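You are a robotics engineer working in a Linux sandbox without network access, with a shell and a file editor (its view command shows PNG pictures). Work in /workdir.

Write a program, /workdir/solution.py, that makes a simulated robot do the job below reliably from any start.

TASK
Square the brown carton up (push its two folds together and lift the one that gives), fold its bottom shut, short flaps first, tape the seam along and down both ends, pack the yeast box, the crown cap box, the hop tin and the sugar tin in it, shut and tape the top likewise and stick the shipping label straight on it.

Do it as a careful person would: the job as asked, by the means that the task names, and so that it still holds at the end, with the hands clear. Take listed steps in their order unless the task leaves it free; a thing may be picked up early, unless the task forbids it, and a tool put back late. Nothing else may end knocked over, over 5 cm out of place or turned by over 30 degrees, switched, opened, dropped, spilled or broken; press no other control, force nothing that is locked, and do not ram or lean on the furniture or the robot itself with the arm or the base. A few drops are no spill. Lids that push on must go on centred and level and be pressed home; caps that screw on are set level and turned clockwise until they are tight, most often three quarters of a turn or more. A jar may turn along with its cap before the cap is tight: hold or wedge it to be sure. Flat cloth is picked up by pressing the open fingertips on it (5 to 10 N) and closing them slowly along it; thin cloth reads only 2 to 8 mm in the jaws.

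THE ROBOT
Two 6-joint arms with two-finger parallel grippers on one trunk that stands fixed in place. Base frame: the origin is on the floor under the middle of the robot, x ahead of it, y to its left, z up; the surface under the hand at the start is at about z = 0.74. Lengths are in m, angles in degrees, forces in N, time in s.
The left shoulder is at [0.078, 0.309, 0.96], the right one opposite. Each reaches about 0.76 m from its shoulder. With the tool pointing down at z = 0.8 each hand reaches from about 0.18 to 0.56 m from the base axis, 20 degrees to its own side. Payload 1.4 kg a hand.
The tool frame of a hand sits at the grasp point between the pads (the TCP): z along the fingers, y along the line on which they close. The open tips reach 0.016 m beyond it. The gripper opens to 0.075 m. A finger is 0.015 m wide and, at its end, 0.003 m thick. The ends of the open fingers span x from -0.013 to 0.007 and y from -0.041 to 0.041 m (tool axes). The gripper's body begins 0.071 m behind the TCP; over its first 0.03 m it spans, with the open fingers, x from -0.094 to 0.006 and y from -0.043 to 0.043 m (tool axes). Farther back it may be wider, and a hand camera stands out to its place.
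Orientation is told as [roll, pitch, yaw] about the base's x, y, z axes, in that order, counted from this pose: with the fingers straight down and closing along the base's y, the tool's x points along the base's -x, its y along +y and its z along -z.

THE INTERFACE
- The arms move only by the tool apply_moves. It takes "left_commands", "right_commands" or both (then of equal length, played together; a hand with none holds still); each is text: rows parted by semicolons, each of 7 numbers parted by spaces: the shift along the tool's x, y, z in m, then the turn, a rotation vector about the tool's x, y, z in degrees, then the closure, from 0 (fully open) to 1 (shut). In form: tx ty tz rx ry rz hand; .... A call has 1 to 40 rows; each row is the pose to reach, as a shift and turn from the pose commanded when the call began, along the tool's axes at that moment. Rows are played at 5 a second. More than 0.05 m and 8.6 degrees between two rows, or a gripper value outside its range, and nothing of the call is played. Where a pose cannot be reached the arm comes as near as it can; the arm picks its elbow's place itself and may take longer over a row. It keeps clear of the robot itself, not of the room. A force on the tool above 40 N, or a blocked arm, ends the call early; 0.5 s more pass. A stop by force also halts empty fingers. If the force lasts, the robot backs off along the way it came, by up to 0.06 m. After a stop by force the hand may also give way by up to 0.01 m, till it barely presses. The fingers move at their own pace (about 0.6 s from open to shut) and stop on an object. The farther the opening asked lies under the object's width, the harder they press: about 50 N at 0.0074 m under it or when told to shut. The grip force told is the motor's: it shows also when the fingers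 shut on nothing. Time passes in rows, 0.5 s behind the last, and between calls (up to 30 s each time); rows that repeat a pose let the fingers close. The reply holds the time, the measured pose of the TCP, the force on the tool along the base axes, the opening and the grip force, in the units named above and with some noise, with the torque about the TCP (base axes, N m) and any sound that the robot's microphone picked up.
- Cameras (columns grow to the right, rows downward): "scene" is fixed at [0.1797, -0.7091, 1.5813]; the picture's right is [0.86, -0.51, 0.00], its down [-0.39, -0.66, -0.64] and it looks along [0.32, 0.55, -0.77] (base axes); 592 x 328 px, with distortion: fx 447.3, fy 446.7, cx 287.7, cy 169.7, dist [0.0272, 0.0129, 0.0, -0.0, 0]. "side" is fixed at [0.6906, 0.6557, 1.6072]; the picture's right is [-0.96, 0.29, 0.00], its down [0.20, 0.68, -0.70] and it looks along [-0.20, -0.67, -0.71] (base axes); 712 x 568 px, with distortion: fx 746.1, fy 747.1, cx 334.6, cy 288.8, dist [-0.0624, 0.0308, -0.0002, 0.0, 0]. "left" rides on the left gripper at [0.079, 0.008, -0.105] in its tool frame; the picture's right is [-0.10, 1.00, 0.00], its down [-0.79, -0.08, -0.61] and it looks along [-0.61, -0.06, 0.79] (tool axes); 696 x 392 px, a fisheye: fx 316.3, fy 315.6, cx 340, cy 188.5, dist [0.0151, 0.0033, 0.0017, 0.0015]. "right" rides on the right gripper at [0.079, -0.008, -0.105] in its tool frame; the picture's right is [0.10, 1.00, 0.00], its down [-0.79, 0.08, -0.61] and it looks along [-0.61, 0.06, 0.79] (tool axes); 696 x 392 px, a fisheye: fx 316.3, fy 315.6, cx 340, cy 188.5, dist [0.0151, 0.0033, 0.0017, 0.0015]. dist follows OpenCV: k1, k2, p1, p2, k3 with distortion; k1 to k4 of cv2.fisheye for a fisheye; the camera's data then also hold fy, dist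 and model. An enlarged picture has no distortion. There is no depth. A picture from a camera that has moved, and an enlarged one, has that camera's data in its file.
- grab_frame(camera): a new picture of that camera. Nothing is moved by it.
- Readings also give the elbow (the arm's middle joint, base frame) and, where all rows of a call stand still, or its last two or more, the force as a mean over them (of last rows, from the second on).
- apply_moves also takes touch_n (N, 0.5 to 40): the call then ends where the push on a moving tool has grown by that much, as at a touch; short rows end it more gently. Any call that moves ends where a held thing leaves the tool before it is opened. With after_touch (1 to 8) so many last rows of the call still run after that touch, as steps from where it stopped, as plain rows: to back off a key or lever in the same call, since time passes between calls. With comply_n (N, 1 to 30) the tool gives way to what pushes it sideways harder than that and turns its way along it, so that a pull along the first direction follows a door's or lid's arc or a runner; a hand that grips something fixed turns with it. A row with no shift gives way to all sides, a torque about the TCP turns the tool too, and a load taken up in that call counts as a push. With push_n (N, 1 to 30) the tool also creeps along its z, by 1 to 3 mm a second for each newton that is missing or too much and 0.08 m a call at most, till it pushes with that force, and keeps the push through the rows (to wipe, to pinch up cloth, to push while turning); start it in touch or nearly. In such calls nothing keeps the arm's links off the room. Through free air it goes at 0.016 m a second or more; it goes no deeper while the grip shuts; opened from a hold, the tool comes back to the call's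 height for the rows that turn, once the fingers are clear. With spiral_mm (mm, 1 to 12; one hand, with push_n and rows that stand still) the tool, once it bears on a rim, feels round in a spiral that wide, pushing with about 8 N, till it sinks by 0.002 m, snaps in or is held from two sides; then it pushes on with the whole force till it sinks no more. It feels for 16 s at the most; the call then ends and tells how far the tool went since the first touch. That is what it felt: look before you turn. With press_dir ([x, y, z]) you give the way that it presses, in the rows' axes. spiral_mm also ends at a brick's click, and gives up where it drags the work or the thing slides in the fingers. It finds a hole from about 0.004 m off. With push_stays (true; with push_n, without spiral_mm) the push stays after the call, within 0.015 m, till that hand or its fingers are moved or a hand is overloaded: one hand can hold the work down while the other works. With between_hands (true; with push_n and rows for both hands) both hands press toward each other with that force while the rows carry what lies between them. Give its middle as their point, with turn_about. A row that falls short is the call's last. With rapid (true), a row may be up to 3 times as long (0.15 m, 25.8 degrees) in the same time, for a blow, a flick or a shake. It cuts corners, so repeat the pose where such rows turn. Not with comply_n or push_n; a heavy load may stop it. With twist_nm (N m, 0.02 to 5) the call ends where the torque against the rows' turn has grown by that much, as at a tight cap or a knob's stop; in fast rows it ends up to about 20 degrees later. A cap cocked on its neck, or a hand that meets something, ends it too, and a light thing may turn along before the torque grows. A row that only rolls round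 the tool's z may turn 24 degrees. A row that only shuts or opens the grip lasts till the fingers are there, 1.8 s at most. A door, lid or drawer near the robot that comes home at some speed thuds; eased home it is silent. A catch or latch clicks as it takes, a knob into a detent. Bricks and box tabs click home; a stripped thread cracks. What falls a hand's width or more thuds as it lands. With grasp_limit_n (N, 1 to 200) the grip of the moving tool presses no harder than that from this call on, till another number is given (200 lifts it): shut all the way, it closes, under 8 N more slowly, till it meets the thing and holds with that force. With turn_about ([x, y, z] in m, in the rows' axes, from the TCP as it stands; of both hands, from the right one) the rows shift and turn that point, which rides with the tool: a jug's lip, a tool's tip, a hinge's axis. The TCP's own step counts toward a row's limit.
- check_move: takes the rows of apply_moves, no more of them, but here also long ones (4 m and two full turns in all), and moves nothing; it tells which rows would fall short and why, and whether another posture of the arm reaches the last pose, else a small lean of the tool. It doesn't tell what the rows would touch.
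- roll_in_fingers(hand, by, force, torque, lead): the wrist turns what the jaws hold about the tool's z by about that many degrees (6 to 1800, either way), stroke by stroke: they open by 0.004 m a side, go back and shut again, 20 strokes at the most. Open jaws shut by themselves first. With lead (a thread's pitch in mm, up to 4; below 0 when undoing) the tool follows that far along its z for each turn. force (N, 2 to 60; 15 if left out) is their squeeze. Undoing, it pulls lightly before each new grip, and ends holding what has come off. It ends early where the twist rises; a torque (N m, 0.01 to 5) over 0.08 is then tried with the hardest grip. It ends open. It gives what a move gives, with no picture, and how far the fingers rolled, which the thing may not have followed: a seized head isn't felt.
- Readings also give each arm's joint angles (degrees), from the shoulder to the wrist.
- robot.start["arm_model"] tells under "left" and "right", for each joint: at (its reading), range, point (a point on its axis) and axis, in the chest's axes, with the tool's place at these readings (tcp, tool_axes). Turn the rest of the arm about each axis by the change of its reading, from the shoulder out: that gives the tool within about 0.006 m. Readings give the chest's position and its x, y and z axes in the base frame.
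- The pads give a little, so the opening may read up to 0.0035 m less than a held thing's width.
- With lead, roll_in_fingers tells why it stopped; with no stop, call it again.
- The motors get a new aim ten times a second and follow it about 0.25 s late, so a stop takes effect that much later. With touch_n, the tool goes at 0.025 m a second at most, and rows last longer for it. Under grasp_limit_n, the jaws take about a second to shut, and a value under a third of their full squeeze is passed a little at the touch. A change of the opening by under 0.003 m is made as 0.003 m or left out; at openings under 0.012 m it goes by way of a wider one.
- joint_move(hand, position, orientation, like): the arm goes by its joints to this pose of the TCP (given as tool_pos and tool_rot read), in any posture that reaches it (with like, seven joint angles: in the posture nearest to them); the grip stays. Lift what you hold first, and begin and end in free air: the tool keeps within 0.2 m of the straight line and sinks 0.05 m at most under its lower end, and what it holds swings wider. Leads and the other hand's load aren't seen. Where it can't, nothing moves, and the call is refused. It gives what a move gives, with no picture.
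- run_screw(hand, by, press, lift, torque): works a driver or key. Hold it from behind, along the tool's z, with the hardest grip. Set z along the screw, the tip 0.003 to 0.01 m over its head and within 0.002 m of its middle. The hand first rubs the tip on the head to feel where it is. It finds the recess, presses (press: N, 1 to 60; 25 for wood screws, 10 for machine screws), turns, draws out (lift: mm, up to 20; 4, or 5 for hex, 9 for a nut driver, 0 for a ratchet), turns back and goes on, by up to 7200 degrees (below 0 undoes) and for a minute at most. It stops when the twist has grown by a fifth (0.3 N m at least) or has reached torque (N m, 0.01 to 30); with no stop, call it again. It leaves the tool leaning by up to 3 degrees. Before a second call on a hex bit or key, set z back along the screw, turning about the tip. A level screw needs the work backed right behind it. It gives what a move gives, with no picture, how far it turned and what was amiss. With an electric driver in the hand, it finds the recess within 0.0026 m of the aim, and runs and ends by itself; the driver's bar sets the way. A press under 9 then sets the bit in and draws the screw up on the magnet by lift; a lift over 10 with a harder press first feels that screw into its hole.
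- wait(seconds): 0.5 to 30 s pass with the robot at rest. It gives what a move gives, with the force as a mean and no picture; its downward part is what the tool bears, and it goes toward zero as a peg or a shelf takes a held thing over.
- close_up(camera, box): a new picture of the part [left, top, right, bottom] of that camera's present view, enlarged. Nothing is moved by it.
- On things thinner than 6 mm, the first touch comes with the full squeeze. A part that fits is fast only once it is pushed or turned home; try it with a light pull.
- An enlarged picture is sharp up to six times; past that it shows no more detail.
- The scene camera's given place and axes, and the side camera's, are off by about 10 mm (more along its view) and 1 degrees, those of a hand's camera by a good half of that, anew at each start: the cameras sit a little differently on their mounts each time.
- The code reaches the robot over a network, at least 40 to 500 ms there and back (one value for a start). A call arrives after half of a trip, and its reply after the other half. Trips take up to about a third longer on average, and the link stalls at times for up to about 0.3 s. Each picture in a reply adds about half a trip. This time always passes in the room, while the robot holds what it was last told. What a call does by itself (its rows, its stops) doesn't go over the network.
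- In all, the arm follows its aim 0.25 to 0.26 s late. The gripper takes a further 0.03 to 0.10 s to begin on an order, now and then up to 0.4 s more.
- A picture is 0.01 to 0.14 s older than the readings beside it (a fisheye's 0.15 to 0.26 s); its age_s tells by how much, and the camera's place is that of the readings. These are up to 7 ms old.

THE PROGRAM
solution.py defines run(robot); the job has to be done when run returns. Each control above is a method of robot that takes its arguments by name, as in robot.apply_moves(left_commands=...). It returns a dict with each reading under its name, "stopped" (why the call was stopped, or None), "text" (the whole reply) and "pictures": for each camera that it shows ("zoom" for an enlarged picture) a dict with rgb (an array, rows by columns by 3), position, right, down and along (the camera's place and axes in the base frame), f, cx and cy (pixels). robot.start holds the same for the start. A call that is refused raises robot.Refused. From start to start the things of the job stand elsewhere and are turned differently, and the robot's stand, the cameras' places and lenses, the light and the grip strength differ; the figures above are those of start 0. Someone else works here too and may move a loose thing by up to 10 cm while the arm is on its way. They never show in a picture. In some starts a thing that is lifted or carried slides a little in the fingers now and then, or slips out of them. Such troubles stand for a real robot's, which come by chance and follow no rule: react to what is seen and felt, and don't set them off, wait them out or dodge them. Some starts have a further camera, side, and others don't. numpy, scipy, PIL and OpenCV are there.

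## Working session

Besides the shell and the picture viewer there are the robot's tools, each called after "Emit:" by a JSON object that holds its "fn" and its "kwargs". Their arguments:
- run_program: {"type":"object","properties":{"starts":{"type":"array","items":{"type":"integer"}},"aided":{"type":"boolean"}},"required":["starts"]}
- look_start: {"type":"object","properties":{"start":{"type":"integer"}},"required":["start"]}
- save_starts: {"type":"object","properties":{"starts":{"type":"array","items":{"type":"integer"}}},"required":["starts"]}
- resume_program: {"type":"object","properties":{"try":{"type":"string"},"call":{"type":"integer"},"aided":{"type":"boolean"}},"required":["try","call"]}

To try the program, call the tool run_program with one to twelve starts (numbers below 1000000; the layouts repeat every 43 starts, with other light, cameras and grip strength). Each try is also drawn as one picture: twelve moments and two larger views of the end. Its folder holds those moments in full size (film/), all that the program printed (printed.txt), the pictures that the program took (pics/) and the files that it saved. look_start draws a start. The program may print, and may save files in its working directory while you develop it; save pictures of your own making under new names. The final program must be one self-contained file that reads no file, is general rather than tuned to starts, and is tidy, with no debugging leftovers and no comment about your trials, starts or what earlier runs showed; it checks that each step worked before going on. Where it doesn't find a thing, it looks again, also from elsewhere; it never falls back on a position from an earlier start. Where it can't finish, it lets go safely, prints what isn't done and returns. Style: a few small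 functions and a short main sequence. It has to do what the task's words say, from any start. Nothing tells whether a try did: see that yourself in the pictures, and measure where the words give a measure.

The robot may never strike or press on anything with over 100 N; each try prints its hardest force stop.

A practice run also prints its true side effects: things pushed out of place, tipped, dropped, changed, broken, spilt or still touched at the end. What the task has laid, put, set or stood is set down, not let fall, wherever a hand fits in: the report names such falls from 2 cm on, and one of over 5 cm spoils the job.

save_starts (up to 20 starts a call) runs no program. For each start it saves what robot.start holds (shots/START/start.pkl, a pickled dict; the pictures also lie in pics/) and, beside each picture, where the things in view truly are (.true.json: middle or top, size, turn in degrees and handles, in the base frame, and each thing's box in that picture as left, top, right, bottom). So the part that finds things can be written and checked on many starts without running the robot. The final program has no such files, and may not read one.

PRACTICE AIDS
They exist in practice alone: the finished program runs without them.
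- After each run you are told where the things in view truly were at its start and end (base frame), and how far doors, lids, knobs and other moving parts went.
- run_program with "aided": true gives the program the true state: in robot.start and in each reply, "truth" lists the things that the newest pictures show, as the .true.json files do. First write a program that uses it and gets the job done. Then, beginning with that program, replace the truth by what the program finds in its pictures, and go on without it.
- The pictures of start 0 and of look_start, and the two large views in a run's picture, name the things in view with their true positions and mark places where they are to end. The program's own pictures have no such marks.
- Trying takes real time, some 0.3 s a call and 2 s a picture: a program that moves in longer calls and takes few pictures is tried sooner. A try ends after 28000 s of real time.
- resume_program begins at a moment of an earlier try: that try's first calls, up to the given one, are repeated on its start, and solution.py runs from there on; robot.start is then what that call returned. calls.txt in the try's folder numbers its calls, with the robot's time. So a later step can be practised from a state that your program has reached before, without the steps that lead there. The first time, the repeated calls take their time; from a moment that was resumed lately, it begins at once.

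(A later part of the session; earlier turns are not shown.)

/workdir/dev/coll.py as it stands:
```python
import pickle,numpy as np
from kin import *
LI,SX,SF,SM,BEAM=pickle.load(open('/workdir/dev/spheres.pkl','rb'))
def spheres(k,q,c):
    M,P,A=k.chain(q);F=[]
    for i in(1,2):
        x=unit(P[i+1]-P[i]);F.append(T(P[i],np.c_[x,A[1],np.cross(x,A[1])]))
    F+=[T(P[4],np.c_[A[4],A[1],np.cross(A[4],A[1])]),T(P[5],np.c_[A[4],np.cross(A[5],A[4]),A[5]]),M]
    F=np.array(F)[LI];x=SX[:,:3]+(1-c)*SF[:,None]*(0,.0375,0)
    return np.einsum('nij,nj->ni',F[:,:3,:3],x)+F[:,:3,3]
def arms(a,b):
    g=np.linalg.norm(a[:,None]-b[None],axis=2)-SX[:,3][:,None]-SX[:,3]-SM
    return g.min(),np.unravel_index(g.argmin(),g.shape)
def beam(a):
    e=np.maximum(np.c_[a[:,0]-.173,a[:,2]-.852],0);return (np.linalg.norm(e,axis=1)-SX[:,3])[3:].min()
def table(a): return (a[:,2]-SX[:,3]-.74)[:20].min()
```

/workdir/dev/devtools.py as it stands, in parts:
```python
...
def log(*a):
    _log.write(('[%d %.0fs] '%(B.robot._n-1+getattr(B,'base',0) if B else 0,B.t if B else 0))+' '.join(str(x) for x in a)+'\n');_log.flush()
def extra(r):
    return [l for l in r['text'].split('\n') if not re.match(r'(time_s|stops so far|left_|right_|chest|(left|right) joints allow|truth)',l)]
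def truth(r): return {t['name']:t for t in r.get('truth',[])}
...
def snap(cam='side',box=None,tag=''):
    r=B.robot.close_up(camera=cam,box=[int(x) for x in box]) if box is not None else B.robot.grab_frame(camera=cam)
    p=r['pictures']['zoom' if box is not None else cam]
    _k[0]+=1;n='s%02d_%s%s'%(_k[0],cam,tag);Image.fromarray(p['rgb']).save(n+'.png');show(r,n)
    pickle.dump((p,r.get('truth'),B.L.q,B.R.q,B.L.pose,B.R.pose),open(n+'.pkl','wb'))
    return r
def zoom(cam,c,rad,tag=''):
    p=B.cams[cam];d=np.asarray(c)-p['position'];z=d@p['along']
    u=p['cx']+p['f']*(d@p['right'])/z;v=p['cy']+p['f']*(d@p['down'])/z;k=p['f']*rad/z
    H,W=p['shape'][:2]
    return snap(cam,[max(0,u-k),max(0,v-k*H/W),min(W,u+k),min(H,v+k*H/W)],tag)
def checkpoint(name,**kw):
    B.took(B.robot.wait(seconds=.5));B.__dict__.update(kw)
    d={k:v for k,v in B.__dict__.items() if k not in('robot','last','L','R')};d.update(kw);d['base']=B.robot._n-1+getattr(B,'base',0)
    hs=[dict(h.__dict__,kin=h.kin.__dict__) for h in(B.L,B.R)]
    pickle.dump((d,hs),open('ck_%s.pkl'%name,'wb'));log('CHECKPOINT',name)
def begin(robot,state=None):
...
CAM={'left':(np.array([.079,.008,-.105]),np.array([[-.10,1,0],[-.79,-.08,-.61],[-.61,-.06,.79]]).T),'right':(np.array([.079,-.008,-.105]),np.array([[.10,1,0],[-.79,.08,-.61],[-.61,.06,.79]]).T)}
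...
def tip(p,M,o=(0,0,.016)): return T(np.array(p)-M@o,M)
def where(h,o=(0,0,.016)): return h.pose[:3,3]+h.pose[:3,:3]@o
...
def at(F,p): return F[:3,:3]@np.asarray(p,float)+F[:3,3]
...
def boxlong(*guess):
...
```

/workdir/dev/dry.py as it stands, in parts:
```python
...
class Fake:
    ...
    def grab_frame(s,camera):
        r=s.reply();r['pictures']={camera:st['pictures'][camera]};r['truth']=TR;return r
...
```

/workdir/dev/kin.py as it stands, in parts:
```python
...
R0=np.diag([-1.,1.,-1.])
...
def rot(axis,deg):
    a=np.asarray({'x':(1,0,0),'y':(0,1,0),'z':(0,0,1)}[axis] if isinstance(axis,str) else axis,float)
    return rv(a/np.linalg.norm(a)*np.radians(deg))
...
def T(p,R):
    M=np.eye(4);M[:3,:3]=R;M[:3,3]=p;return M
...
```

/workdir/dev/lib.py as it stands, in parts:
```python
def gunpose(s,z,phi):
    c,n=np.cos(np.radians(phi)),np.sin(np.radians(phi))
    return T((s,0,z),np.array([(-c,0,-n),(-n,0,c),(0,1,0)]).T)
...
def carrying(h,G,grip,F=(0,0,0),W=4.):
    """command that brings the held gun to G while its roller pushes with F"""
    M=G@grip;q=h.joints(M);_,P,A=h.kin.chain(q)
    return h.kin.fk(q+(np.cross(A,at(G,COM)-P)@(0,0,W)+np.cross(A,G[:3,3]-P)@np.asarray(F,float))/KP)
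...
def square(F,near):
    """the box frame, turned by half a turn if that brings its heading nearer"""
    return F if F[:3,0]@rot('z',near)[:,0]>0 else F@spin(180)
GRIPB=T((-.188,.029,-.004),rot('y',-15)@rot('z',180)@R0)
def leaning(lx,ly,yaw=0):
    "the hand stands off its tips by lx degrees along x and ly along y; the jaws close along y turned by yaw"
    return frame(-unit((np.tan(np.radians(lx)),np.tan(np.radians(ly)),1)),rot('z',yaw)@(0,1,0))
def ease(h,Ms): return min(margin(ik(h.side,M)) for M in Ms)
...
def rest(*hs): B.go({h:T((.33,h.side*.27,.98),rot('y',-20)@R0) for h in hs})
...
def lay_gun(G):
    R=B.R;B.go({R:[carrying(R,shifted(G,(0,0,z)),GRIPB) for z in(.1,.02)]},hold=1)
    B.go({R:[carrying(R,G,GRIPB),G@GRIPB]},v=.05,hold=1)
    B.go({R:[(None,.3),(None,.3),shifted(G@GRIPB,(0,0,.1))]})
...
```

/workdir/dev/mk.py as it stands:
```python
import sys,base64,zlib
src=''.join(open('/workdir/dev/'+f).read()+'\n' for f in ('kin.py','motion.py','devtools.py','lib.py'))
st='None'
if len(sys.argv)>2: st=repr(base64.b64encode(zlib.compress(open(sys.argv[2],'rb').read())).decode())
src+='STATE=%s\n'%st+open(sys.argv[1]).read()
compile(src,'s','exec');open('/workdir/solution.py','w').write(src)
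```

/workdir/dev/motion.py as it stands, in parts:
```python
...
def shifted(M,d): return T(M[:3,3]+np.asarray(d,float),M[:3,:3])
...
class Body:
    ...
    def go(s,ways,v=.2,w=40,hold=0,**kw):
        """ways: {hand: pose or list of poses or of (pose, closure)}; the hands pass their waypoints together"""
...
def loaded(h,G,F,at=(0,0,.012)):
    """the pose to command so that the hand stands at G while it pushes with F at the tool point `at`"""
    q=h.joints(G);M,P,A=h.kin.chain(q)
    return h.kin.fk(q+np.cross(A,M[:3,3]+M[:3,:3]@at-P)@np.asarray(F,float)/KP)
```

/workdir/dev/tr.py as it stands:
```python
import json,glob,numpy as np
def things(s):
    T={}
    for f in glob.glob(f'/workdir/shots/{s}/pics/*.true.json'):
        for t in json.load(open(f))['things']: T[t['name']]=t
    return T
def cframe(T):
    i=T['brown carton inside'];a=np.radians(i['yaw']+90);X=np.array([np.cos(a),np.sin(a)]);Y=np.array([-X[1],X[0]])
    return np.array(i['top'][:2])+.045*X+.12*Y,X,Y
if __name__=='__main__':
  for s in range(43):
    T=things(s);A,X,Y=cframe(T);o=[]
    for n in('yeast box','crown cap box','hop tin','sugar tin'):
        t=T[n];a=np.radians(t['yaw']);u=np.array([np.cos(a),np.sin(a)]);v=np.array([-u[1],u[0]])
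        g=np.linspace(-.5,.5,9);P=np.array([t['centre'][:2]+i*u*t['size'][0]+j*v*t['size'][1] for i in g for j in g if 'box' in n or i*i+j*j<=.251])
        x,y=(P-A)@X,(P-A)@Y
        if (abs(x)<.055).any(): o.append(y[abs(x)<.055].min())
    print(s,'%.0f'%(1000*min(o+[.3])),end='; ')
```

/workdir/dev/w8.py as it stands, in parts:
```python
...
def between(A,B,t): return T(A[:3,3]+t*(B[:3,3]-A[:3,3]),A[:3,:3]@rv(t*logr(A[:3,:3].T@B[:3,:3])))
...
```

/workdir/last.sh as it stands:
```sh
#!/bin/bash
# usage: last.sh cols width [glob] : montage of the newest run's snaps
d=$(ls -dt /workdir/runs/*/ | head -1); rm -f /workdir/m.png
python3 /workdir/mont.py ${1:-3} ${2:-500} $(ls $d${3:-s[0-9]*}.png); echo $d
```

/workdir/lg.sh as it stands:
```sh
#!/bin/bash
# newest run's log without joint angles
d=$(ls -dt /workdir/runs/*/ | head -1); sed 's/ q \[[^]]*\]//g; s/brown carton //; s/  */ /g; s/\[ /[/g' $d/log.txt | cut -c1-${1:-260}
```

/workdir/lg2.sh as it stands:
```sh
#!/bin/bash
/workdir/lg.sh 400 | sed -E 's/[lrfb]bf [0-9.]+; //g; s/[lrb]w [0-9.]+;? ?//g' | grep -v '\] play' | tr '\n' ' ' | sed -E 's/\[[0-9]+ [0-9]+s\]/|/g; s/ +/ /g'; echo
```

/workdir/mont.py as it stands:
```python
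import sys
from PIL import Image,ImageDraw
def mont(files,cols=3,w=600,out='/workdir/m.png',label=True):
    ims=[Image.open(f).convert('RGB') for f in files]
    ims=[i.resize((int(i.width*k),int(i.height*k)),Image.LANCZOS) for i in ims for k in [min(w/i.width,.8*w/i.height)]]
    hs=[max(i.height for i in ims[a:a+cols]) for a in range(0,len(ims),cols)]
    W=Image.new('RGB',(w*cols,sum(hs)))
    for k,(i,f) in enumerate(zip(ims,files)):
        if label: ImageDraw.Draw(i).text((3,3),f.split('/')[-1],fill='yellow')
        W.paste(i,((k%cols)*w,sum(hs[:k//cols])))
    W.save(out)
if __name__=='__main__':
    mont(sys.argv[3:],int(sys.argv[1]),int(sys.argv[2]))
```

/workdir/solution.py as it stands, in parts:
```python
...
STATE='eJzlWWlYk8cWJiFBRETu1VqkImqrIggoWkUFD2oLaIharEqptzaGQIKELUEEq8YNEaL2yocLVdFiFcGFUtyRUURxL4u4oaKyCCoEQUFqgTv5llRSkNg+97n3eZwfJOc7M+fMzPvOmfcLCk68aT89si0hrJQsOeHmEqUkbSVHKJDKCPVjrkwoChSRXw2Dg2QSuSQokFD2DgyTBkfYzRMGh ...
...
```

```bash
cd /workdir; ./lg2.sh | sed -E 's/[lr]tf 9[0-9.]+;? ?//g' | tail -c 3000; ./lg.sh 330 | grep play | grep -E 'stop|heard|leant'; ./last.sh 4 400
```

```text
| RESUMED [-0.1 0.1 0. ] 0.045 [-0.4 -0.1 0. ] 0.0 | box [0.415 0.028 0.74 ] 164.0 | [[42, 44, 50], [51, 59, 64]] | a,r -23 65 -23 67 more 0 | btf -8.8; ftf -15.7; | a,r -7 63 -6 66 more 0.0 | btf -3.8; ftf -5.6; | a,r 14 63 12 65 more 0.0 | btf 16.9; ftf 15.5; | a,r 32 63 32 63 more 0.0 | btf 39.5; ftf 34.5; | a,r 52 62 51 60 more 0.0 | btf 62.1; ftf 55.5; | a,r 74 60 76 55 more 0.0 | btf 90.4; ftf 79.1; | a,r 85 59 77 54 more 0.0 | btf 90.4; ftf 90.4; | a,r 85 59 78 54 more 1.5 | btf 90.4; ftf 90.4; | a,r 85 59 78 54 more 3.0 | btf 90.4; ftf 90.4; | a,r 85 59 79 53 more 4.5 | btf 90.4; ftf 90.4; | s01_side btf 90.4; ftf 90.4; | s02_side btf 53.5; ftf 53.4; |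 box [0.414 0.025 0.74 ] 165.0 | s03_left btf 53.5; ftf 53.4; | s04_left btf 89.5; ftf 90.4; | s05_right btf 89.5; ftf 90.4; | CHECKPOINT t0 | s06_side btf 89.6; ftf 90.4; | roller [-0.142 0. 0.056] phi 84 true [-0.155 0.004 0.054] heard: rip | roller [-0.146 -0.013 0.143] phi 77 true [-0.149 -0.013 0.136] heard: snap, rip, rip | roller [-0.084 -0.002 0.119] phi 81 true [-0.088 -0.001 0.118] heard: rip | s07_side btf 90.1; ftf 90.4; | roller [-0.027 -0.005 0.12 ] phi 83 true [-0.034 -0.004 0.118] heard: rip | s08_left btf 90.1; ftf 90.4; | s09_side btf 90.2; ftf 90.4; | roller [0.105 -0. 0.118] phi 42 true [0.098 0.003 0.114] heard: rip, rip, rip | CHECKPOINT t1 | roller [0.148 -0. 0.089] phi 38 true [0.144 0.002 0.082] | s10_side btf 90.1; ftf 90.4; | roller [0.119 0.016 0.05 ] phi 36 true [0.118 0.017 0.044] | s11_side btf 90.1; ftf 90.4; | roller [0.127 -0.005 0.043] phi 57 true [0.126 -0.003 0.037] | s12_side btf 90.1; ftf 90.4; | roller [0.182 0.005 0.138] phi 55 true [0.178 0.009 0.131] | s13_side btf 90.1; ftf 90.4; | box [0.435 0.02 0.74 ] 166.0 | s14_left btf 90.1; ftf 90.4; | s15_side btf 90.1; ftf 90.4; | CHECKPOINT c 
[401 790s] play 15 r [0.561 -0.011 0.986] err [72. -29. 10.] 23.8deg F [7.4 -3.2 -3.8] gap 0.0222 heard: rip
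[403 796s] play 20 r [0.544 -0.002 1.072] err [-4. -2. -48.] 9.1deg F [3.4 0.9 -4.4] gap 0.0219 heard: snap, rip, rip
[405 800s] play 16 r [0.496 0.009 1.05 ] err [3. 5. 37.] 6.1deg F [3.2 0.4 7.8] gap 0.0219 heard: rip
[407 803s] play 9 r [0.448 0.023 1.05 ] err [16. 5. 43.] 9.9deg F [4.7 1.7 6.3] gap 0.0219 heard: rip
[413 817s] play 24 r [0.199 0.088 1.006] err [10. 3. 30.] 6.6deg F [0.8 -0.6 5.8] gap 0.0219 heard: rip, rip, rip
[427 844s] play 42 r [0.266 -0.246 1.012] err [-5. -9. -16.] 4.8deg F [2.1 -0.4 -2.1] gap 0.0219 heard: snap
/workdir/runs/054_start12/
```

View /workdir/m.png

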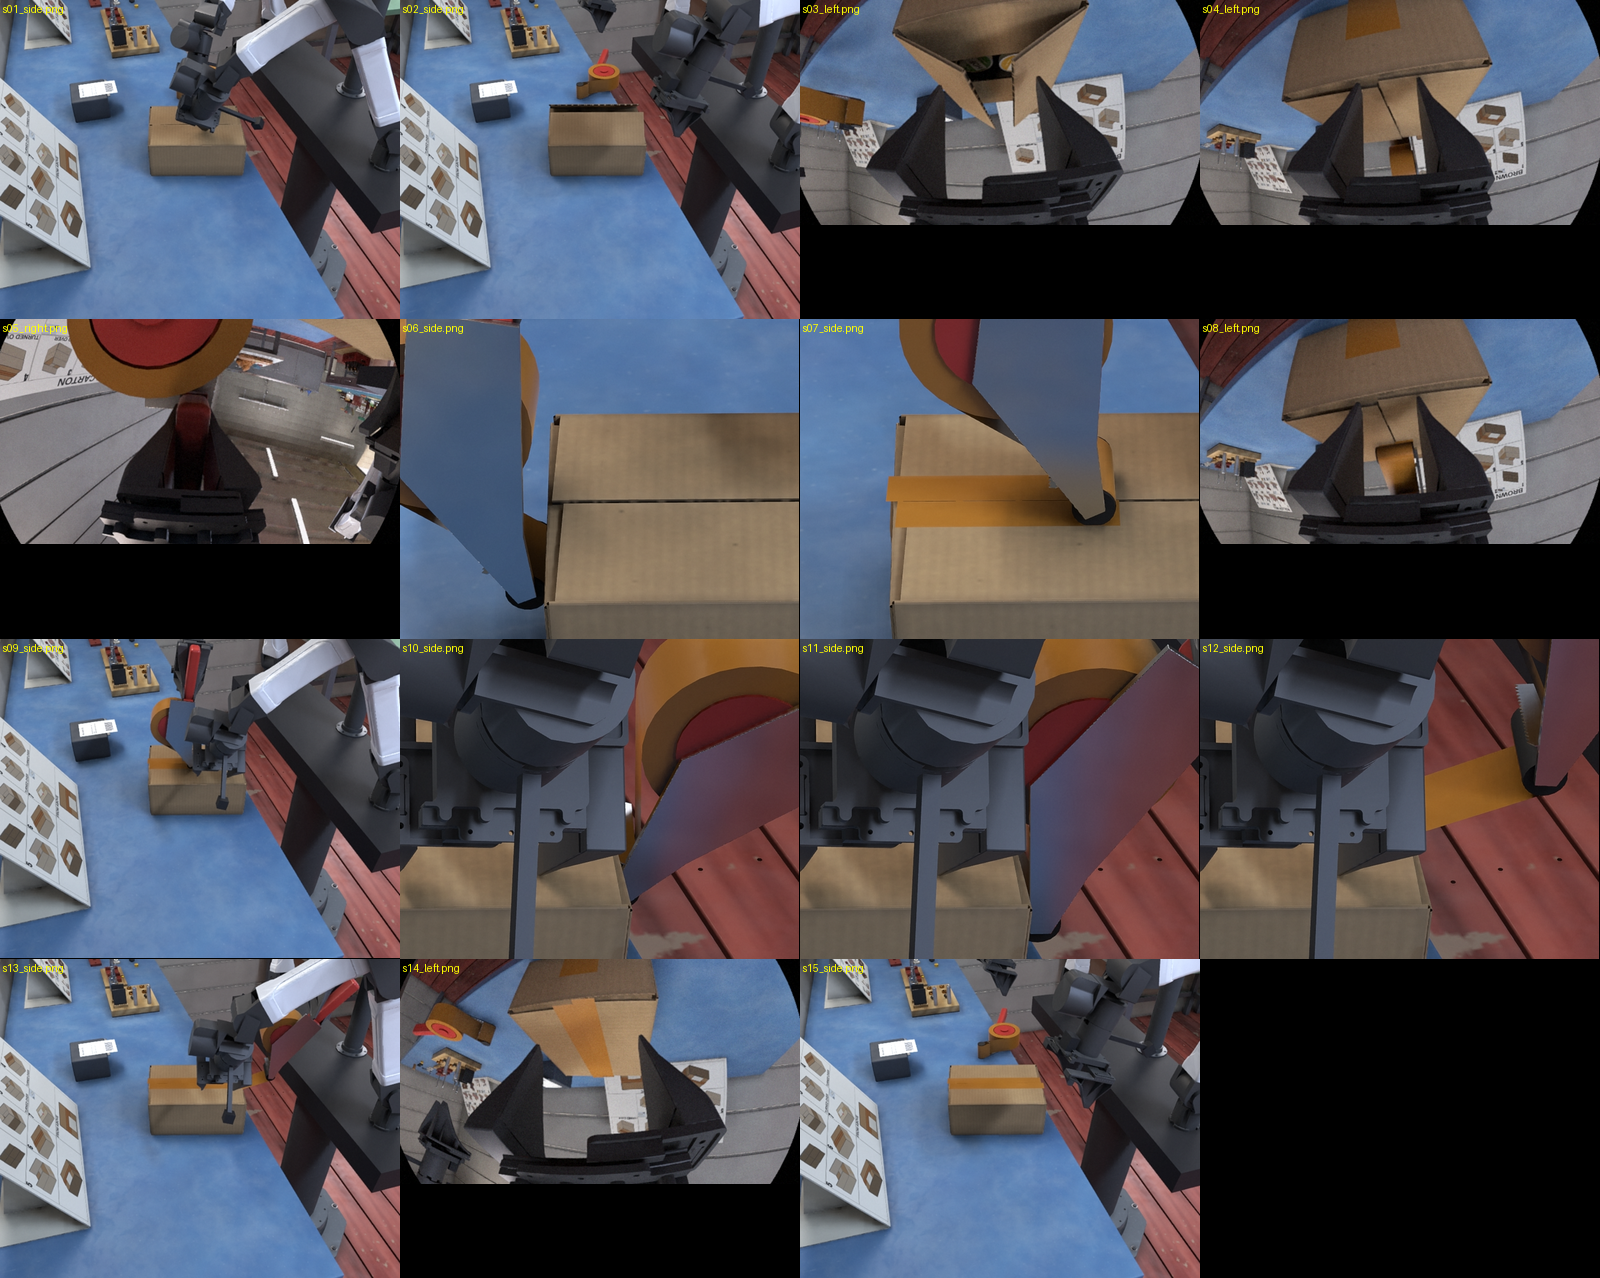

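```bash
cd /workdir; grep CHECKP runs/054_start12/log.txt; for r in 039 040 041; do echo "## $r"; sed 's/ q \[[^]]*\]//g; s/brown carton //; s/  */ /g; s/\[ /[/g' runs/${r}_start12/log.txt | grep -E 'roller|play [0-9]+ r' | sed -E 's/gap [0-9.]+//' | cut -c1-150 | tail -24; done; echo '## 054'; ./lg.sh 150 | grep -E 'play [0-9]+ [rl]' | awk -F'[][ ]' '$2>=396 && $2<=424'
```

```text
[400 787s] CHECKPOINT t0
[416 820s] CHECKPOINT t1
[438 864s] CHECKPOINT c
## 039
[140 336s] play 24 r [0.285 -0.42 0.796] err [1. -2. 1.] 0.5deg F [0.5 -0.5 2.5] 
[141 338s] play 4 r [0.284 -0.419 0.767] err [0. -2. 1.] 0.4deg F [-0.1 0.3 0.7] 
[143 340s] play 4 r [0.285 -0.42 0.766] err [2. -2. 0.] 0.9deg F [0.9 -1.8 0.1] 
[144 342s] play 9 r [0.284 -0.418 0.863] err [-4. -6. -11.] 2.5deg F [0.2 0.9 -5.4] 
[151 359s] play 41 r [0.593 -0.016 1.061] err [-6. -1. -42.] 8.0deg F [8.8 1.6 -1.3] 
[152 360s] play 41 r [0.593 -0.018 1.06 ] err [-5. -2. -43.] 8.0deg F [2.7 0.3 -3.7] 
[152 360s] roller [-0.152 0.004 0.131]
[156 365s] play 11 r [0.572 -0.013 1.067] err [31. -17. -15.] 8.4deg F [2.2 -2.2 -5.1] 
[156 365s] roller [-0.13 0.003 0.138]
[159 368s] play 10 r [0.561 -0.009 1.111] err [31. -15. -28.] 6.9deg F [-1.1 -2.8 -8. ] 
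[159 368s] roller [-0.131 -0.003 0.181]
[162 373s] play 13 r [0.519 -0.01 1.108] err [46. -22. -8.] 12.5deg F [10.6 -1.2 -4. ]  heard: rip
[162 373s] roller [-0.131 0.022 0.182]
[165 376s] play 10 r [0.421 0.024 1.132] err [7. -1. 19.] 4.9deg F [2.8 0.4 2.5]  heard: snap, rip
[165 376s] roller [-0.018 -0.004 0.204]
## 040
[156 366s] play 17 r [0.57 -0.004 1.063] err [68. -26. -6.] 21.0deg F [13. -1.3 -2.7] 
[157 366s] roller [-0.128 0.002 0.134] phi 87 true [-0.139 0.006 0.131]
[158 369s] play 9 r [0.567 -0.004 1.104] err [59. -25. -13.] 17.6deg F [1.3 -3. -7.5]  heard: rip, rip
[159 369s] roller [-0.129 0.001 0.174] phi 86 true [-0.139 0.004 0.171]
[160 373s] play 15 r [0.552 -0. 1.157] err [0. -2. -44.] 9.0deg F [-0.9 -0.1 -4.9] 
[161 373s] roller [-0.142 -0.007 0.227] phi 77 true [-0.145 -0.008 0.222]
[162 377s] play 11 r [0.505 0.01 1.136] err [-1. -4. -29.] 6.3deg F [5.1 1. -0.1] 
[163 377s] roller [-0.077 0. 0.206] phi 82 true [-0.081 0.002 0.202]
[164 380s] play 11 r [0.507 0.009 1.132] err [-3. 2. 34.] 5.3deg F [-4.5 -1.3 3.2]  heard: rip
[165 380s] roller [-0.081 -0. 0.202] phi 82 true [-0.084 -0.001 0.202]
[166 383s] play 10 r [0.459 0.021 1.132] err [12. 2. 39.] 9.5deg F [5. 0.8 7. ]  heard: rip, rip
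[167 383s] roller [-0.027 -0.004 0.202] phi 83 true [-0.033 -0.003 0.202]
[174 404s] play 37 r [0.191 0.074 1.093] err [10. 5. 42.] 9.0deg F [1.2 0.6 5.2]  heard: rip, rip, rip, rip
[175 404s] roller [0.124 -0.012 0.202] phi 44 true [0.12 -0.009 0.199]
[176 409s] play 19 r [0.147 0.076 1.037] err [-5. -6. -32.] 6.0deg F [-0.2 -1.5 -3.4] 
[177 409s] roller [0.158 0.006 0.153] phi 40 true [0.157 0.008 0.148]
[178 413s] play 15 r [0.176 0.061 0.995] err [-16. 0. -30.] 7.1deg F [-2.8 -1.6 -4. ] 
[179 413s] roller [0.118 0.031 0.121] phi 36 true [0.119 0.034 0.117]
[181 418s] play 12 r [0.218 0.059 1.039] err [-23. 1. -46.] 10.4deg F [-3.6 0.7 -6.9]  heard: snap
[182 418s] roller [0.12 0.016 0.133] phi 53 true [0.121 0.018 0.127]
[183 421s] play 10 r [0.257 0.056 1.072] err [-34. 4. -41.] 12.0deg F [-7.4 -1.9 -4.3] 
[184 421s] roller [0.126 -0.001 0.147] phi 68 true [0.127 0.001 0.142]
[185 427s] play 21 r [0.222 0.063 1.141] err [-4. -5. -42.] 7.9deg F [-0.3 -3.6 -8.4] 
[186 427s] roller [0.172 0.004 0.214] phi 70 true [0.168 0.008 0.208]
## 041
[172 399s] play 25 r [0.206 0.068 1.09 ] err [11. 3. 38.] 8.3deg F [1.8 0.1 4.4]  heard: rip, rip, rip, rip
[173 399s] roller [0.104 -0.001 0.202] phi 42 true [0.1 0.002 0.2 ]
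[175 404s] play 12 r [0.156 0.076 1.051] err [-2. -5. -32.] 5.8deg F [-0.2 -0.2 -1.2]  heard: rip
[176 404s] roller [0.145 0.001 0.172] phi 38 true [0.145 0.004 0.166]
[177 406s] play 7 r [0.174 0.069 1.049] err [-32. 15. -33.] 11.7deg F [-7. 1.2 -3.7] 
[178 406s] roller [0.122 0.014 0.174] phi 37 true [0.126 0.014 0.168]
[179 409s] play 11 r [0.172 0.069 0.993] err [-33. 14. -25.] 11.3deg F [-6. 1.3 -2.6]  heard: rip
[180 409s] roller [0.124 0.014 0.118] phi 36 true [0.125 0.015 0.112]
[181 413s] play 12 r [0.225 0.067 1.048] err [-32. 10. -29.] 9.9deg F [-6.4 -0.2 -4.5] 
[182 413s] roller [0.127 -0.011 0.135] phi 57 true [0.128 -0.008 0.129]
[183 417s] play 12 r [0.165 0.075 1.122] err [-4. -3. -42.] 7.3deg F [0.8 -1.1 -6.7] 
[184 417s] roller [0.181 0.003 0.212] phi 55 true [0.179 0.007 0.206]
[188 429s] play 50 r [0.276 -0.257 1.012] err [-5. -8. -15.] 4.5deg F [-0.6 1.7 -2.8]  heard: snap
[189 432s] play 50 r [0.284 -0.422 0.786] err [-5. -10. -7.] 3.2deg F [0.2 -1.1 -0.3] 
[190 434s] play 6 r [0.285 -0.422 0.766] err [2. -4. 1.] 0.9deg F [-0.3 1.1 1. ] 
[191 440s] play 22 r [0.298 -0.251 0.948] err [-3. -2. -3.] 0.7deg F [2.2 0.4 1. ] 
## 054
[396 783s] play 43 r [0.582 -0.018 1.013] err [-8. -5. -32.] 6.8deg F [6. 0.9 -1.8] gap 0.0219
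[397 785s] play 43 r [0.581 -0.018 0.986] err [-7. -6. -33.] 6.8deg F [-1.4 -1.1 -2.7] gap 0.0219
[401 790s] play 15 r [0.561 -0.011 0.986] err [72. -29. 10.] 23.8deg F [7.4 -3.2 -3.8] gap 0.0222 heard: rip
[403 796s] play 20 r [0.544 -0.002 1.072] err [-4. -2. -48.] 9.1deg F [3.4 0.9 -4.4] gap 0.0219 heard: snap, rip, rip
[405 800s] play 16 r [0.496 0.009 1.05 ] err [3. 5. 37.] 6.1deg F [3.2 0.4 7.8] gap 0.0219 heard: rip
[407 803s] play 9 r [0.448 0.023 1.05 ] err [16. 5. 43.] 9.9deg F [4.7 1.7 6.3] gap 0.0219 heard: rip
[410 807s] play 10 l [0.307 0.073 0.871] err [1. 0. -1.] 0.3deg F [0.2 -1.3 -0.8] gap 0.0417
[411 811s] play 20 l [0.411 0.101 0.862] err [17. -15. 31.] 6.4deg F [1. 1.9 10.9] gap 0.0744
[413 817s] play 24 r [0.199 0.088 1.006] err [10. 3. 30.] 6.6deg F [0.8 -0.6 5.8] gap 0.0219 heard: rip, rip, rip
[415 819s] play 1 l [0.41 0.103 0.86 ] err [37. -30. 54.] 13.0deg F [3.9 -0.3 20.3] gap 0.0741
[417 823s] play 11 r [0.148 0.104 0.968] err [-4. -5. -27.] 5.2deg F [-0.2 0.2 -1.2] gap 0.0219
[419 826s] play 11 r [0.169 0.091 0.923] err [-31. 17. -17.] 11.2deg F [-7.4 1.5 -0.5] gap 0.0219
[421 829s] play 9 r [0.218 0.086 0.956] err [-40. 20. -12.] 11.1deg F [-8. 2.3 -2.2] gap 0.0219
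[423 833s] play 13 r [0.159 0.098 1.048] err [-5. -7. -40.] 6.8deg F [0.1 -0.5 -8.3] gap 0.0219
```

```bash
cd /workdir; ls runs/054_start12/film; python3 mont.py 2 760 runs/054_start12/s07_side.png runs/054_start12/s14_left.png runs/054_start12/s12_side.png runs/054_start12/s06_side.png
```

```text
00_537s.png
01_567s.png
02_597s.png
03_629s.png
04_662s.png
05_699s.png
06_699s.png
07_737s.png
08_767s.png
09_811s.png
10_857s.png
11_865s.png
```

View /workdir/m.png

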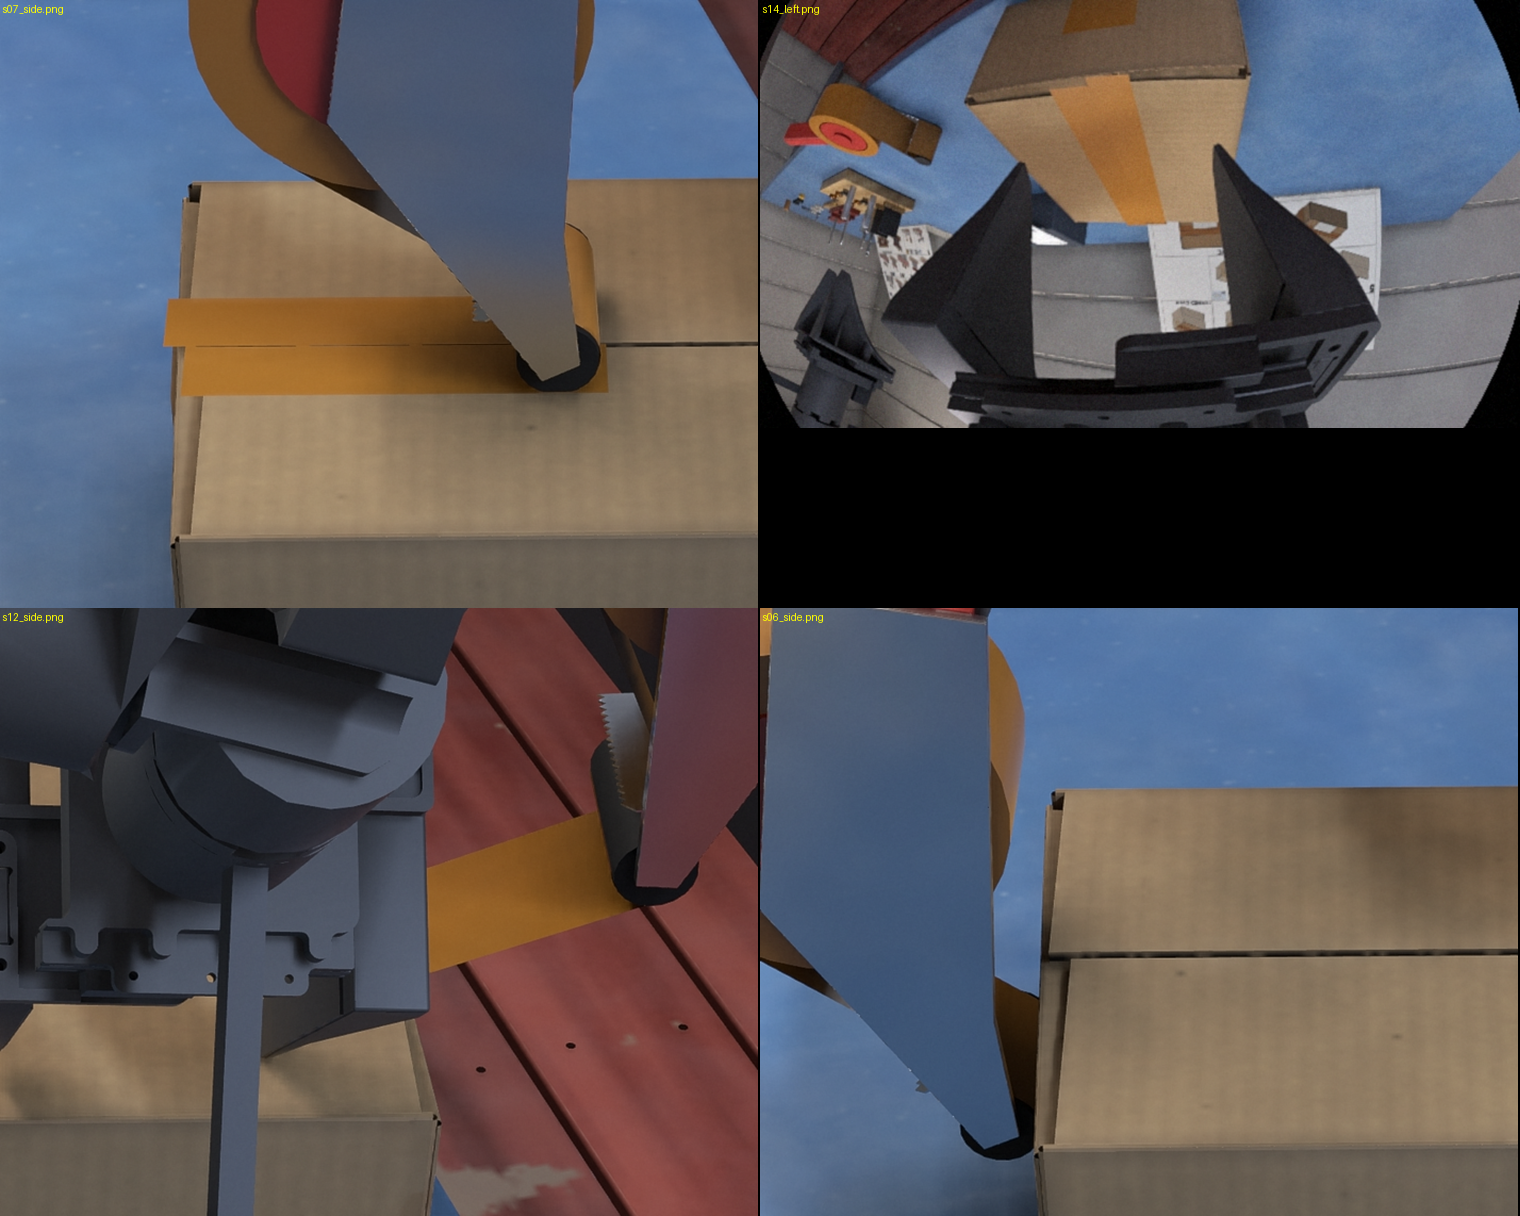

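```bash
cd /workdir/dev; cat > e31.py <<'E'
def run(robot):
    B=begin(robot,STATE);L,R=B.L,B.R;H=.1055;SHOW[:]=[];F=B.F
    def gun(s,z,phi,fs=0,fz=0): return carrying(R,F@gunpose(s,z,phi),GRIPB,F[:3,:3]@(fs,0,fz))
    def tell(c=None):
        G=np.linalg.inv(F)@R.pose@np.linalg.inv(GRIPB);heard=extra(B.last);t=truth(zoom('scene',at(F,c),.11) if c else B.robot.grab_frame(camera='side'))
        g=t.get('red tape gun');b=t.get('brown carton')
        log('roller',G[:3,3]*1000//1,'phi %.0f'%np.degrees(np.arctan2(-G[2,0],-G[0,0])),'axis',G[:3,2].round(2),'true',g and (at(np.linalg.inv(F),g['centre'])+G[:3,:3]@(.141,-.046,0))*1000//1,'box',b and (at(np.linalg.inv(F),b['centre'])*1000//1,b['yaw']),'L',at(np.linalg.inv(F),where(L))*1000//1,'F',(F[:3,:3].T@R.force).round(),*heard)
    tell()
    P=tip((.0,-.066,H),leaning(8,-16,180))
    B.go({L:[L.pose,shifted(L.pose,(0,.015,.03))]},v=.08);B.go({L:(None,1)})
    B.go({L:[F@shifted(P,(0,0,.02)),F@P,loaded(L,F@P,(0,0,-20))]},v=.1,hold=1);tell()
    B.go({R:[gun(.11,H+.0125,40),gun(.145,H+.012,38),gun(.145,H-.005,38)]},v=.08,hold=1);tell()
    for i,f in enumerate((4,6,8,10,12,14)):
        B.go({R:gun(.1365,H-.008-.005*i,38,-f,0),L:loaded(L,F@P,F[:3,:3]@(max(0,f-4),0,-20))},v=.06,hold=2);tell()
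    B.go({R:gun(.1365,H-.06,38,-14,0)},v=.04,hold=2);tell()
    for phi in(44,50,56,62,68):
        B.go({R:gun(.1365,H-.06,phi,-12,-1)},v=.04,hold=2);tell()
    B.go({R:[gun(.145,H-.06,60),gun(.18,H+.04,55)],L:loaded(L,F@P,(0,0,-15))},v=.1);tell()
    B.go({R:[carrying(R,F@T((0,.16,0),np.eye(3))@gunpose(.1,H+.06,55),GRIPB)]});tell()
    B.go({L:[L.pose,shifted(L.pose,(0,.02,.05))]})
    B.go({L:[(F@tip((.14,-.03,H+.06),leaning(30,-10,180)),0)]},hold=1);snap('left')
    o=[tip((.66,.06,.87),rot('y',-l)@rot('z',y)@R0) for l in(30,40) for y in(-90,-70,70,90)];M=max(o,key=lambda M:ease(L,[M]));log(ease(L,[M]))
    B.go({L:[T((.4,.2,.97),L.cmd[:3,:3]),shifted(M,(-.03,0,.05)),M]},hold=1);snap('left')
E
python3 mk.py e31.py ../runs/054_start12/ck_t1.pkl && python3 dry.py 12 2>&1 | tail -20
```

```text
dry ok: 41 calls, 43 s
```

Emit:
{"fn": "resume_program", "kwargs": {"try": "054_start12", "call": 416, "aided": true}}

```text
start 12: the program ran to its end; ended at 871 s after 40 calls; force stops 0; side effects: kit gun is still touched; picture: runs/055_start12/film.png
truly, at the start (base frame, m): brown carton middle [0.48, 0.075, 0.742], turned -90.0 degrees; yeast box middle [0.378, 0.305, 0.755], turned -171.0 degrees; brown carton inside top [0.435, 0.075, 0.828], turned -90.0 degrees; crown cap box middle [0.385, 0.469, 0.76], turned -155.0 degrees; hop tin middle [0.682, 0.282, 0.76], turned -85.0 degrees; sugar tin middle [0.568, 0.294, 0.759], turned 86.0 degrees; shipping label middle [0.665, -0.28, 0.815], turned -90.0 degrees; brown carton back bottom flap middle [0.386, -0.095, 0.752], turned to 0.0 degrees (shut 90.0, open 0.0); brown carton right bottom flap middle [0.39, -0.13, 0.745], turned to -0.0 degrees (shut 90.0, open 0.0); brown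 carton front bottom flap middle [0.386, 0.075, 0.742], turned to 0.0 degrees (shut 90.0, open 0.0); brown carton left bottom flap middle [0.39, 0.11, 0.749], turned to 0.0 degrees (shut 90.0, open 0.0); brown carton back wall middle [0.48, -0.095, 0.752], turned to 178.0 degrees (shut 90.0, open 0.0); brown carton left wall middle [0.48, 0.11, 0.749], turned to 2.0 degrees (shut 90.0, open 0.0); brown carton right wall middle [0.48, -0.13, 0.745], turned to 2.0 degrees (shut 90.0, open 0.0); brown carton back top flap middle [0.574, -0.095, 0.752], turned to 0.0 degrees (shut 90.0, open 0.0); brown carton left top flap middle [0.57, 0.11, 0.749], turned to 0.0 degrees (shut 90.0, open 0.0)
truly, at the end (base frame, m): brown carton middle [0.454, 0.105, 0.792], turned -15.0 degrees; shipping label middle [0.665, -0.28, 0.815], turned -90.0 degrees; red tape gun middle [0.234, -0.096, 1.042], turned -21.0 degrees; brown carton right wall middle [0.553, -0.01, 0.792], turned to 87.7 degrees (shut 90.0, open 0.0); brown carton right top flap middle [0.511, -0.001, 0.834], turned to 96.3 degrees (shut 90.0, open 0.0); brown carton front top flap middle [0.443, 0.064, 0.843], turned to 90.4 degrees (shut 90.0, open 0.0); leaflet middle [0.849, 0.11, 0.873], turned -90.0 degrees; brown carton back top flap middle [0.428, -0.022, 0.843], turned to 89.9 degrees (shut 90.0, open 0.0); brown carton front bottom flap middle [0.443, 0.064, 0.742], turned to 90.0 degrees (shut 90.0, open 0.0); brown carton back wall middle [0.417, -0.064, 0.792], turned to 92.3 degrees (shut 90.0, open 0.0); brown carton left top flap middle [0.36, 0.042, 0.835], turned to 95.4 degrees (shut 90.0, open 0.0); brown carton left wall middle [0.318, 0.051, 0.792], turned to 87.7 degrees (shut 90.0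, open 0.0); label feeder middle [0.691, -0.28, 0.777], turned -90.0 degrees
truly, parts that move: brown carton back bottom flap turns from 90 (shut) to 0 (open) degrees: 0 at the start, 0 to 0 on the way, 0 at the end; brown carton right bottom flap turns from 90 (shut) to 0 (open) degrees: -0 at the start, -0 to 89.8 on the way, 89.7 at the end; brown carton front bottom flap turns from 90 (shut) to 0 (open) degrees: 0 at the start, 0 to 90 on the way, 90 at the end; brown carton left bottom flap turns from 90 (shut) to 0 (open) degrees: 0 at the start, 0 to 0 on the way, 0 at the end; brown carton back wall turns from 90 (shut) to 0 (open) degrees: 178 at the start, 92.2 to 178 on the way, 92.3 at the end; brown carton left wall turns from 90 (shut) to 0 (open) degrees: 2 at the start, 2 to 87.8 on the way, 87.7 at the end; brown carton right wall turns from 90 (shut) to 0 (open) degrees: 2 at the start, 2 to 87.8 on the way, 87.7 at the end; brown carton back top flap turns from 90 (shut) to 0 (open) degrees: 0 at the start, -8.8 to 90.4 on the way, 89.9 at the end
```

```bash
cd /workdir; ./lg.sh 330 | grep -E 'roller|stop' | sed 's/array//g; s/\.,/,/g; s/\. / /g'; ./last.sh 2 600
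```

```text
[417 820s] roller [104 0 118.] phi 42 axis [-0 1 -0.01] true [97 3 114.] box (([-18, -88, 52.]), -15.0) L [22 -64 108.] F [-1 0 5.]
[421 828s] roller [104 0 118.] phi 42 axis [-0 1 -0.01] true [98 3 114.] box (([-18, -88, 52.]), -15.0) L [3 -70 102.] F [-0 0 5.]
[423 831s] roller [147 1 99.] phi 38 axis [-0 1 0.01] true [143 3 93.] box (([-18, -88, 52.]), -15.0) L [3 -70 102.] F [1 -0 -3.]
[425 833s] roller [121 13 101.] phi 36 axis [0.04 1 0.03] true [120 15 95.] box (([-18, -88, 52.]), -15.0) L [3 -70 102.] F [3 0 -2.]
[427 835s] roller [120 13 96.] phi 36 axis [0.04 1 0.03] true [119 14 91.] box (([-18, -88, 52.]), -15.0) L [4 -70 102.] F [4 0 -2.]
[429 837s] roller [119 13 91.] phi 36 axis [0.04 1 0.02] true [119 14 86.] box (([-18, -88, 52.]), -15.0) L [7 -70 101.] F [6 -0 -3.]
[431 839s] roller [118 14 87.] phi 36 axis [0.04 1 0.02] true [118 15 82.] box (([-18, -88, 52.]), -15.0) L [8 -71 101.] F [7 1 -1.]
[433 841s] roller [117 14 82.] phi 35 axis [0.04 1 0.02] true [118 15 76.] box (([-18, -88, 52.]), -15.0) L [9 -70 101.] F [8 2 -2.]
[435 843s] roller [116 13 79.] phi 35 axis [0.04 1 0.02] true [117 15 74.] box (([-18, -88, 52.]), -15.0) L [9 -71 101.] F [11 0 -1.]
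[437 845s] roller [116 14 51.] phi 35 axis [0.04 1 0.02] true [116 15 46.] box (([-18, -88, 52.]), -15.0) L [9 -71 101.] F [11 1 -1.]
[439 847s] roller [116 17 42.] phi 41 axis [0.04 1 0.04] true [115 20 36.] box (([-18, -88, 52.]), -15.0) L [9 -71 101.] F [9 -1 -7.]
[441 849s] roller [114 17 41.] phi 47 axis [0.03 1 0.04] true [114 19 35.] box (([-18, -88, 52.]), -15.0) L [9 -71 101.] F [9 -2 -7.] heard: snap
[443 852s] roller [115 9 50.] phi 51 axis [0.01 1 0.03] true [115 11 43.] box (([-18, -88, 52.]), -15.0) L [9 -71 101.] F [11 1 -6.]
[445 854s] roller [116 -3 58.] phi 58 axis [0 1 -0.01] true [118 -1 51.] box (([-18, -88, 52.]), -15.0) L [9 -71 101.] F [11 2 -4.]
[447 856s] roller [118 -11 64.] phi 64 axis [-0.01 1 -0.04] true [119 -9 57.] box (([-18, -88, 52.]), -15.0) L [9 -71 101.] F [11 -1 -3.]
[449 860s] roller [183 3 138.] phi 56 axis [-0 1 0.01] true [179 6 130.] box (([-18, -88, 52.]), -15.0) L [3 -70 103.] F [-1 -1 -6.]
[451 862s] roller [102 162 165.] phi 56 axis [0 1 0.] true [99 166 159.] box (([-18, -88, 52.]), -15.0) L [3 -70 103.] F [1 -1 -3.]
/workdir/runs/055_start12/
```

View /workdir/m.png

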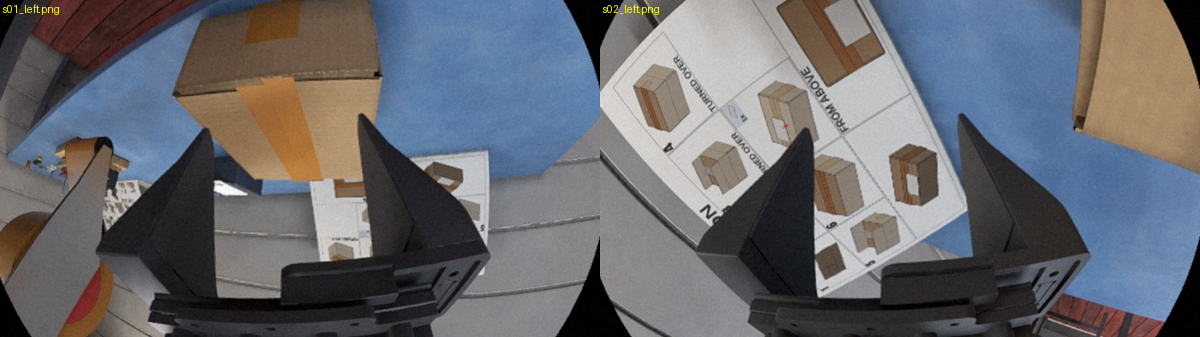

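```bash
cd /workdir/dev
cat >> devtools.py <<'E'
def tell(F,c=None,cam='side'):
    L,R=B.L,B.R;G=np.linalg.inv(F)@R.pose@np.linalg.inv(GRIPB);heard=extra(B.last);t=truth(zoom(cam,at(F,c),.11) if c else B.robot.grab_frame(camera='side'))
    g=t.get('red tape gun');b=t.get('brown carton');mm=lambda v:' '.join('%d'%x for x in v*1000)
    log('roller',mm(G[:3,3]),'phi %.0f'%np.degrees(np.arctan2(-G[2,0],-G[0,0])),'axis',G[[0,2],2].round(2),'true',g and mm(at(np.linalg.inv(F),g['centre'])+G[:3,:3]@(.141,-.046,0)),'box',b and mm(at(np.linalg.inv(F),b['centre'])[:2]),b and b['yaw'],'L',mm(at(np.linalg.inv(F),where(L))),'F',mm(F[:3,:3].T@R.force/1000),*heard);return G
E
cat > e32.py <<'E'
def run(robot):
    B=begin(robot,STATE);L,R=B.L,B.R;H=.1055;SHOW[:]=[];F=square(boxlong(.435,.02,165),165)
    def gun(s,z,phi,fs=0,fz=0): return carrying(R,F@gunpose(s,z,phi),GRIPB,F[:3,:3]@(fs,0,fz))
    tell(F);B.go({R:gun(-.15,H-.06,85)},v=.05)
    B.go({R:gun(-.125,H-.06,85)},v=.05,hold=1);s=tell(F)[0,3]
    for i,f in enumerate((2,3,4,5,6,8)):
        B.go({R:gun(s,H-.06+.004*i,85,f,0)},v=.06,hold=2);tell(F)
    for z in(-.03,-.02,-.01,0):
        B.go({R:gun(s,H+z,85,8,0)},v=.05,hold=1);tell(F)
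    B.go({R:[gun(s,H,83),gun(s-.005,H+.02,80)]},v=.08,hold=1);tell(F)
    B.go({R:[gun(-.115,H+.02,80),gun(-.115,H,80)]},v=.08,hold=1);z=tell(F)[2,3]
    for i,f in enumerate((2,3,4,5,6,8)):
        B.go({R:gun(-.11+.01*i,z,80,1,-f)},v=.06,hold=2);tell(F)
    P=tip((.0,-.068,H),leaning(8,-18,180))
    B.go({L:[L.pose,shifted(L.pose,(-.01,.01,.02))]},v=.08);B.go({L:(F@shifted(P,(.06,-.02,.03)),1)})
    B.go({L:[F@shifted(P,(0,0,.02)),F@P,loaded(L,F@P,(0,0,-14))]},v=.1,hold=1);tell(F)
    B.go({R:[gun(.03,z,55,1,-8),gun(.11,z,40,1,-8)]},v=.06,hold=1);tell(F)
    checkpoint('a',F=F)
    B.go({R:[gun(.115,z,38),gun(.15,z+.003,35),gun(.15,z-.025,35)]},v=.08,hold=1);tell(F)
    B.go({R:gun(.125,z-.025,35)},v=.05,hold=1);s=tell(F)[0,3]
    for i,f in enumerate((3,5,7,9)):
        B.go({R:gun(s,z-.03-.008*i,35,-f,0),L:loaded(L,F@P,F[:3,:3]@(max(0,f-4),0,-18))},v=.06,hold=2);tell(F)
    B.go({R:gun(s,z-.07,35,-9,0)},v=.04,hold=2);tell(F)
    for phi in(44,52,60):
        B.go({R:gun(s,z-.07,phi,-8,-1)},v=.04,hold=2);tell(F)
    B.go({R:[gun(.145,z-.07,55),gun(.18,H+.04,55)],L:loaded(L,F@P,(0,0,-15))},v=.1);tell(F)
    B.go({R:[carrying(R,F@T((0,.16,0),np.eye(3))@gunpose(.1,H+.06,55),GRIPB)]});tell(F)
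    B.go({L:[L.pose,shifted(L.pose,(0,.02,.05))]})
    B.go({L:[(F@tip((.14,-.03,H+.06),leaning(30,-10,180)),0)]},hold=1);snap('left');rest(L)
    G=gunframe0=T((.291,-.371,.769),rot('z',62))@T((.141,-.046,0),np.eye(3))
    B.go({R:carrying(R,T((.42,-.22,.95),between(G,F@gunpose(0,0,55),.5)[:3,:3]),GRIPB)});lay_gun(G);rest(R)
    checkpoint('b',F=F)
    o=[tip((x,-.05,.86),rot('z',a)@rot('y',-l)@rot('z',y)@R0) for x in(.64,) for a in(0,30,60) for l in(20,30,40) for y in(-110,-90,90,110)]
    M=max([M for M in o if ease(R,[M])>4],key=lambda M:at(M,CAM['right'][0])[0]);log(ease(R,[M]),at(M,CAM['right'][0]))
    B.go({R:[(shifted(M,(-.1,-.1,.1)),0),M]},hold=1);snap('right')
E
python3 mk.py e32.py ../runs/054_start12/ck_t0.pkl && python3 dry.py 12 2>&1 | tail -20; tail -3 /tmp/dry/log.txt | cut -c1-200
```

```text
call 83 right SHORT 0.0027093066083547853 18 24 [  20.   19.   93.   39.   85. -118.] [ 0.533 -0.154  0.974]
dry ok: 84 calls, 93 s
[482 88s] 4.953274921293797 [ 0.649 -0.127  0.982]
[483 93s] play 24  r [ 0.633 -0.054  0.874] err [-1.  0.  0.] 0.0deg F [0 0 0] gap 0.075 q [  26   55   56   38   88 -113] 
[484 93s]    s02_right bw 178.0; lw 2.0; rw 2.0
```

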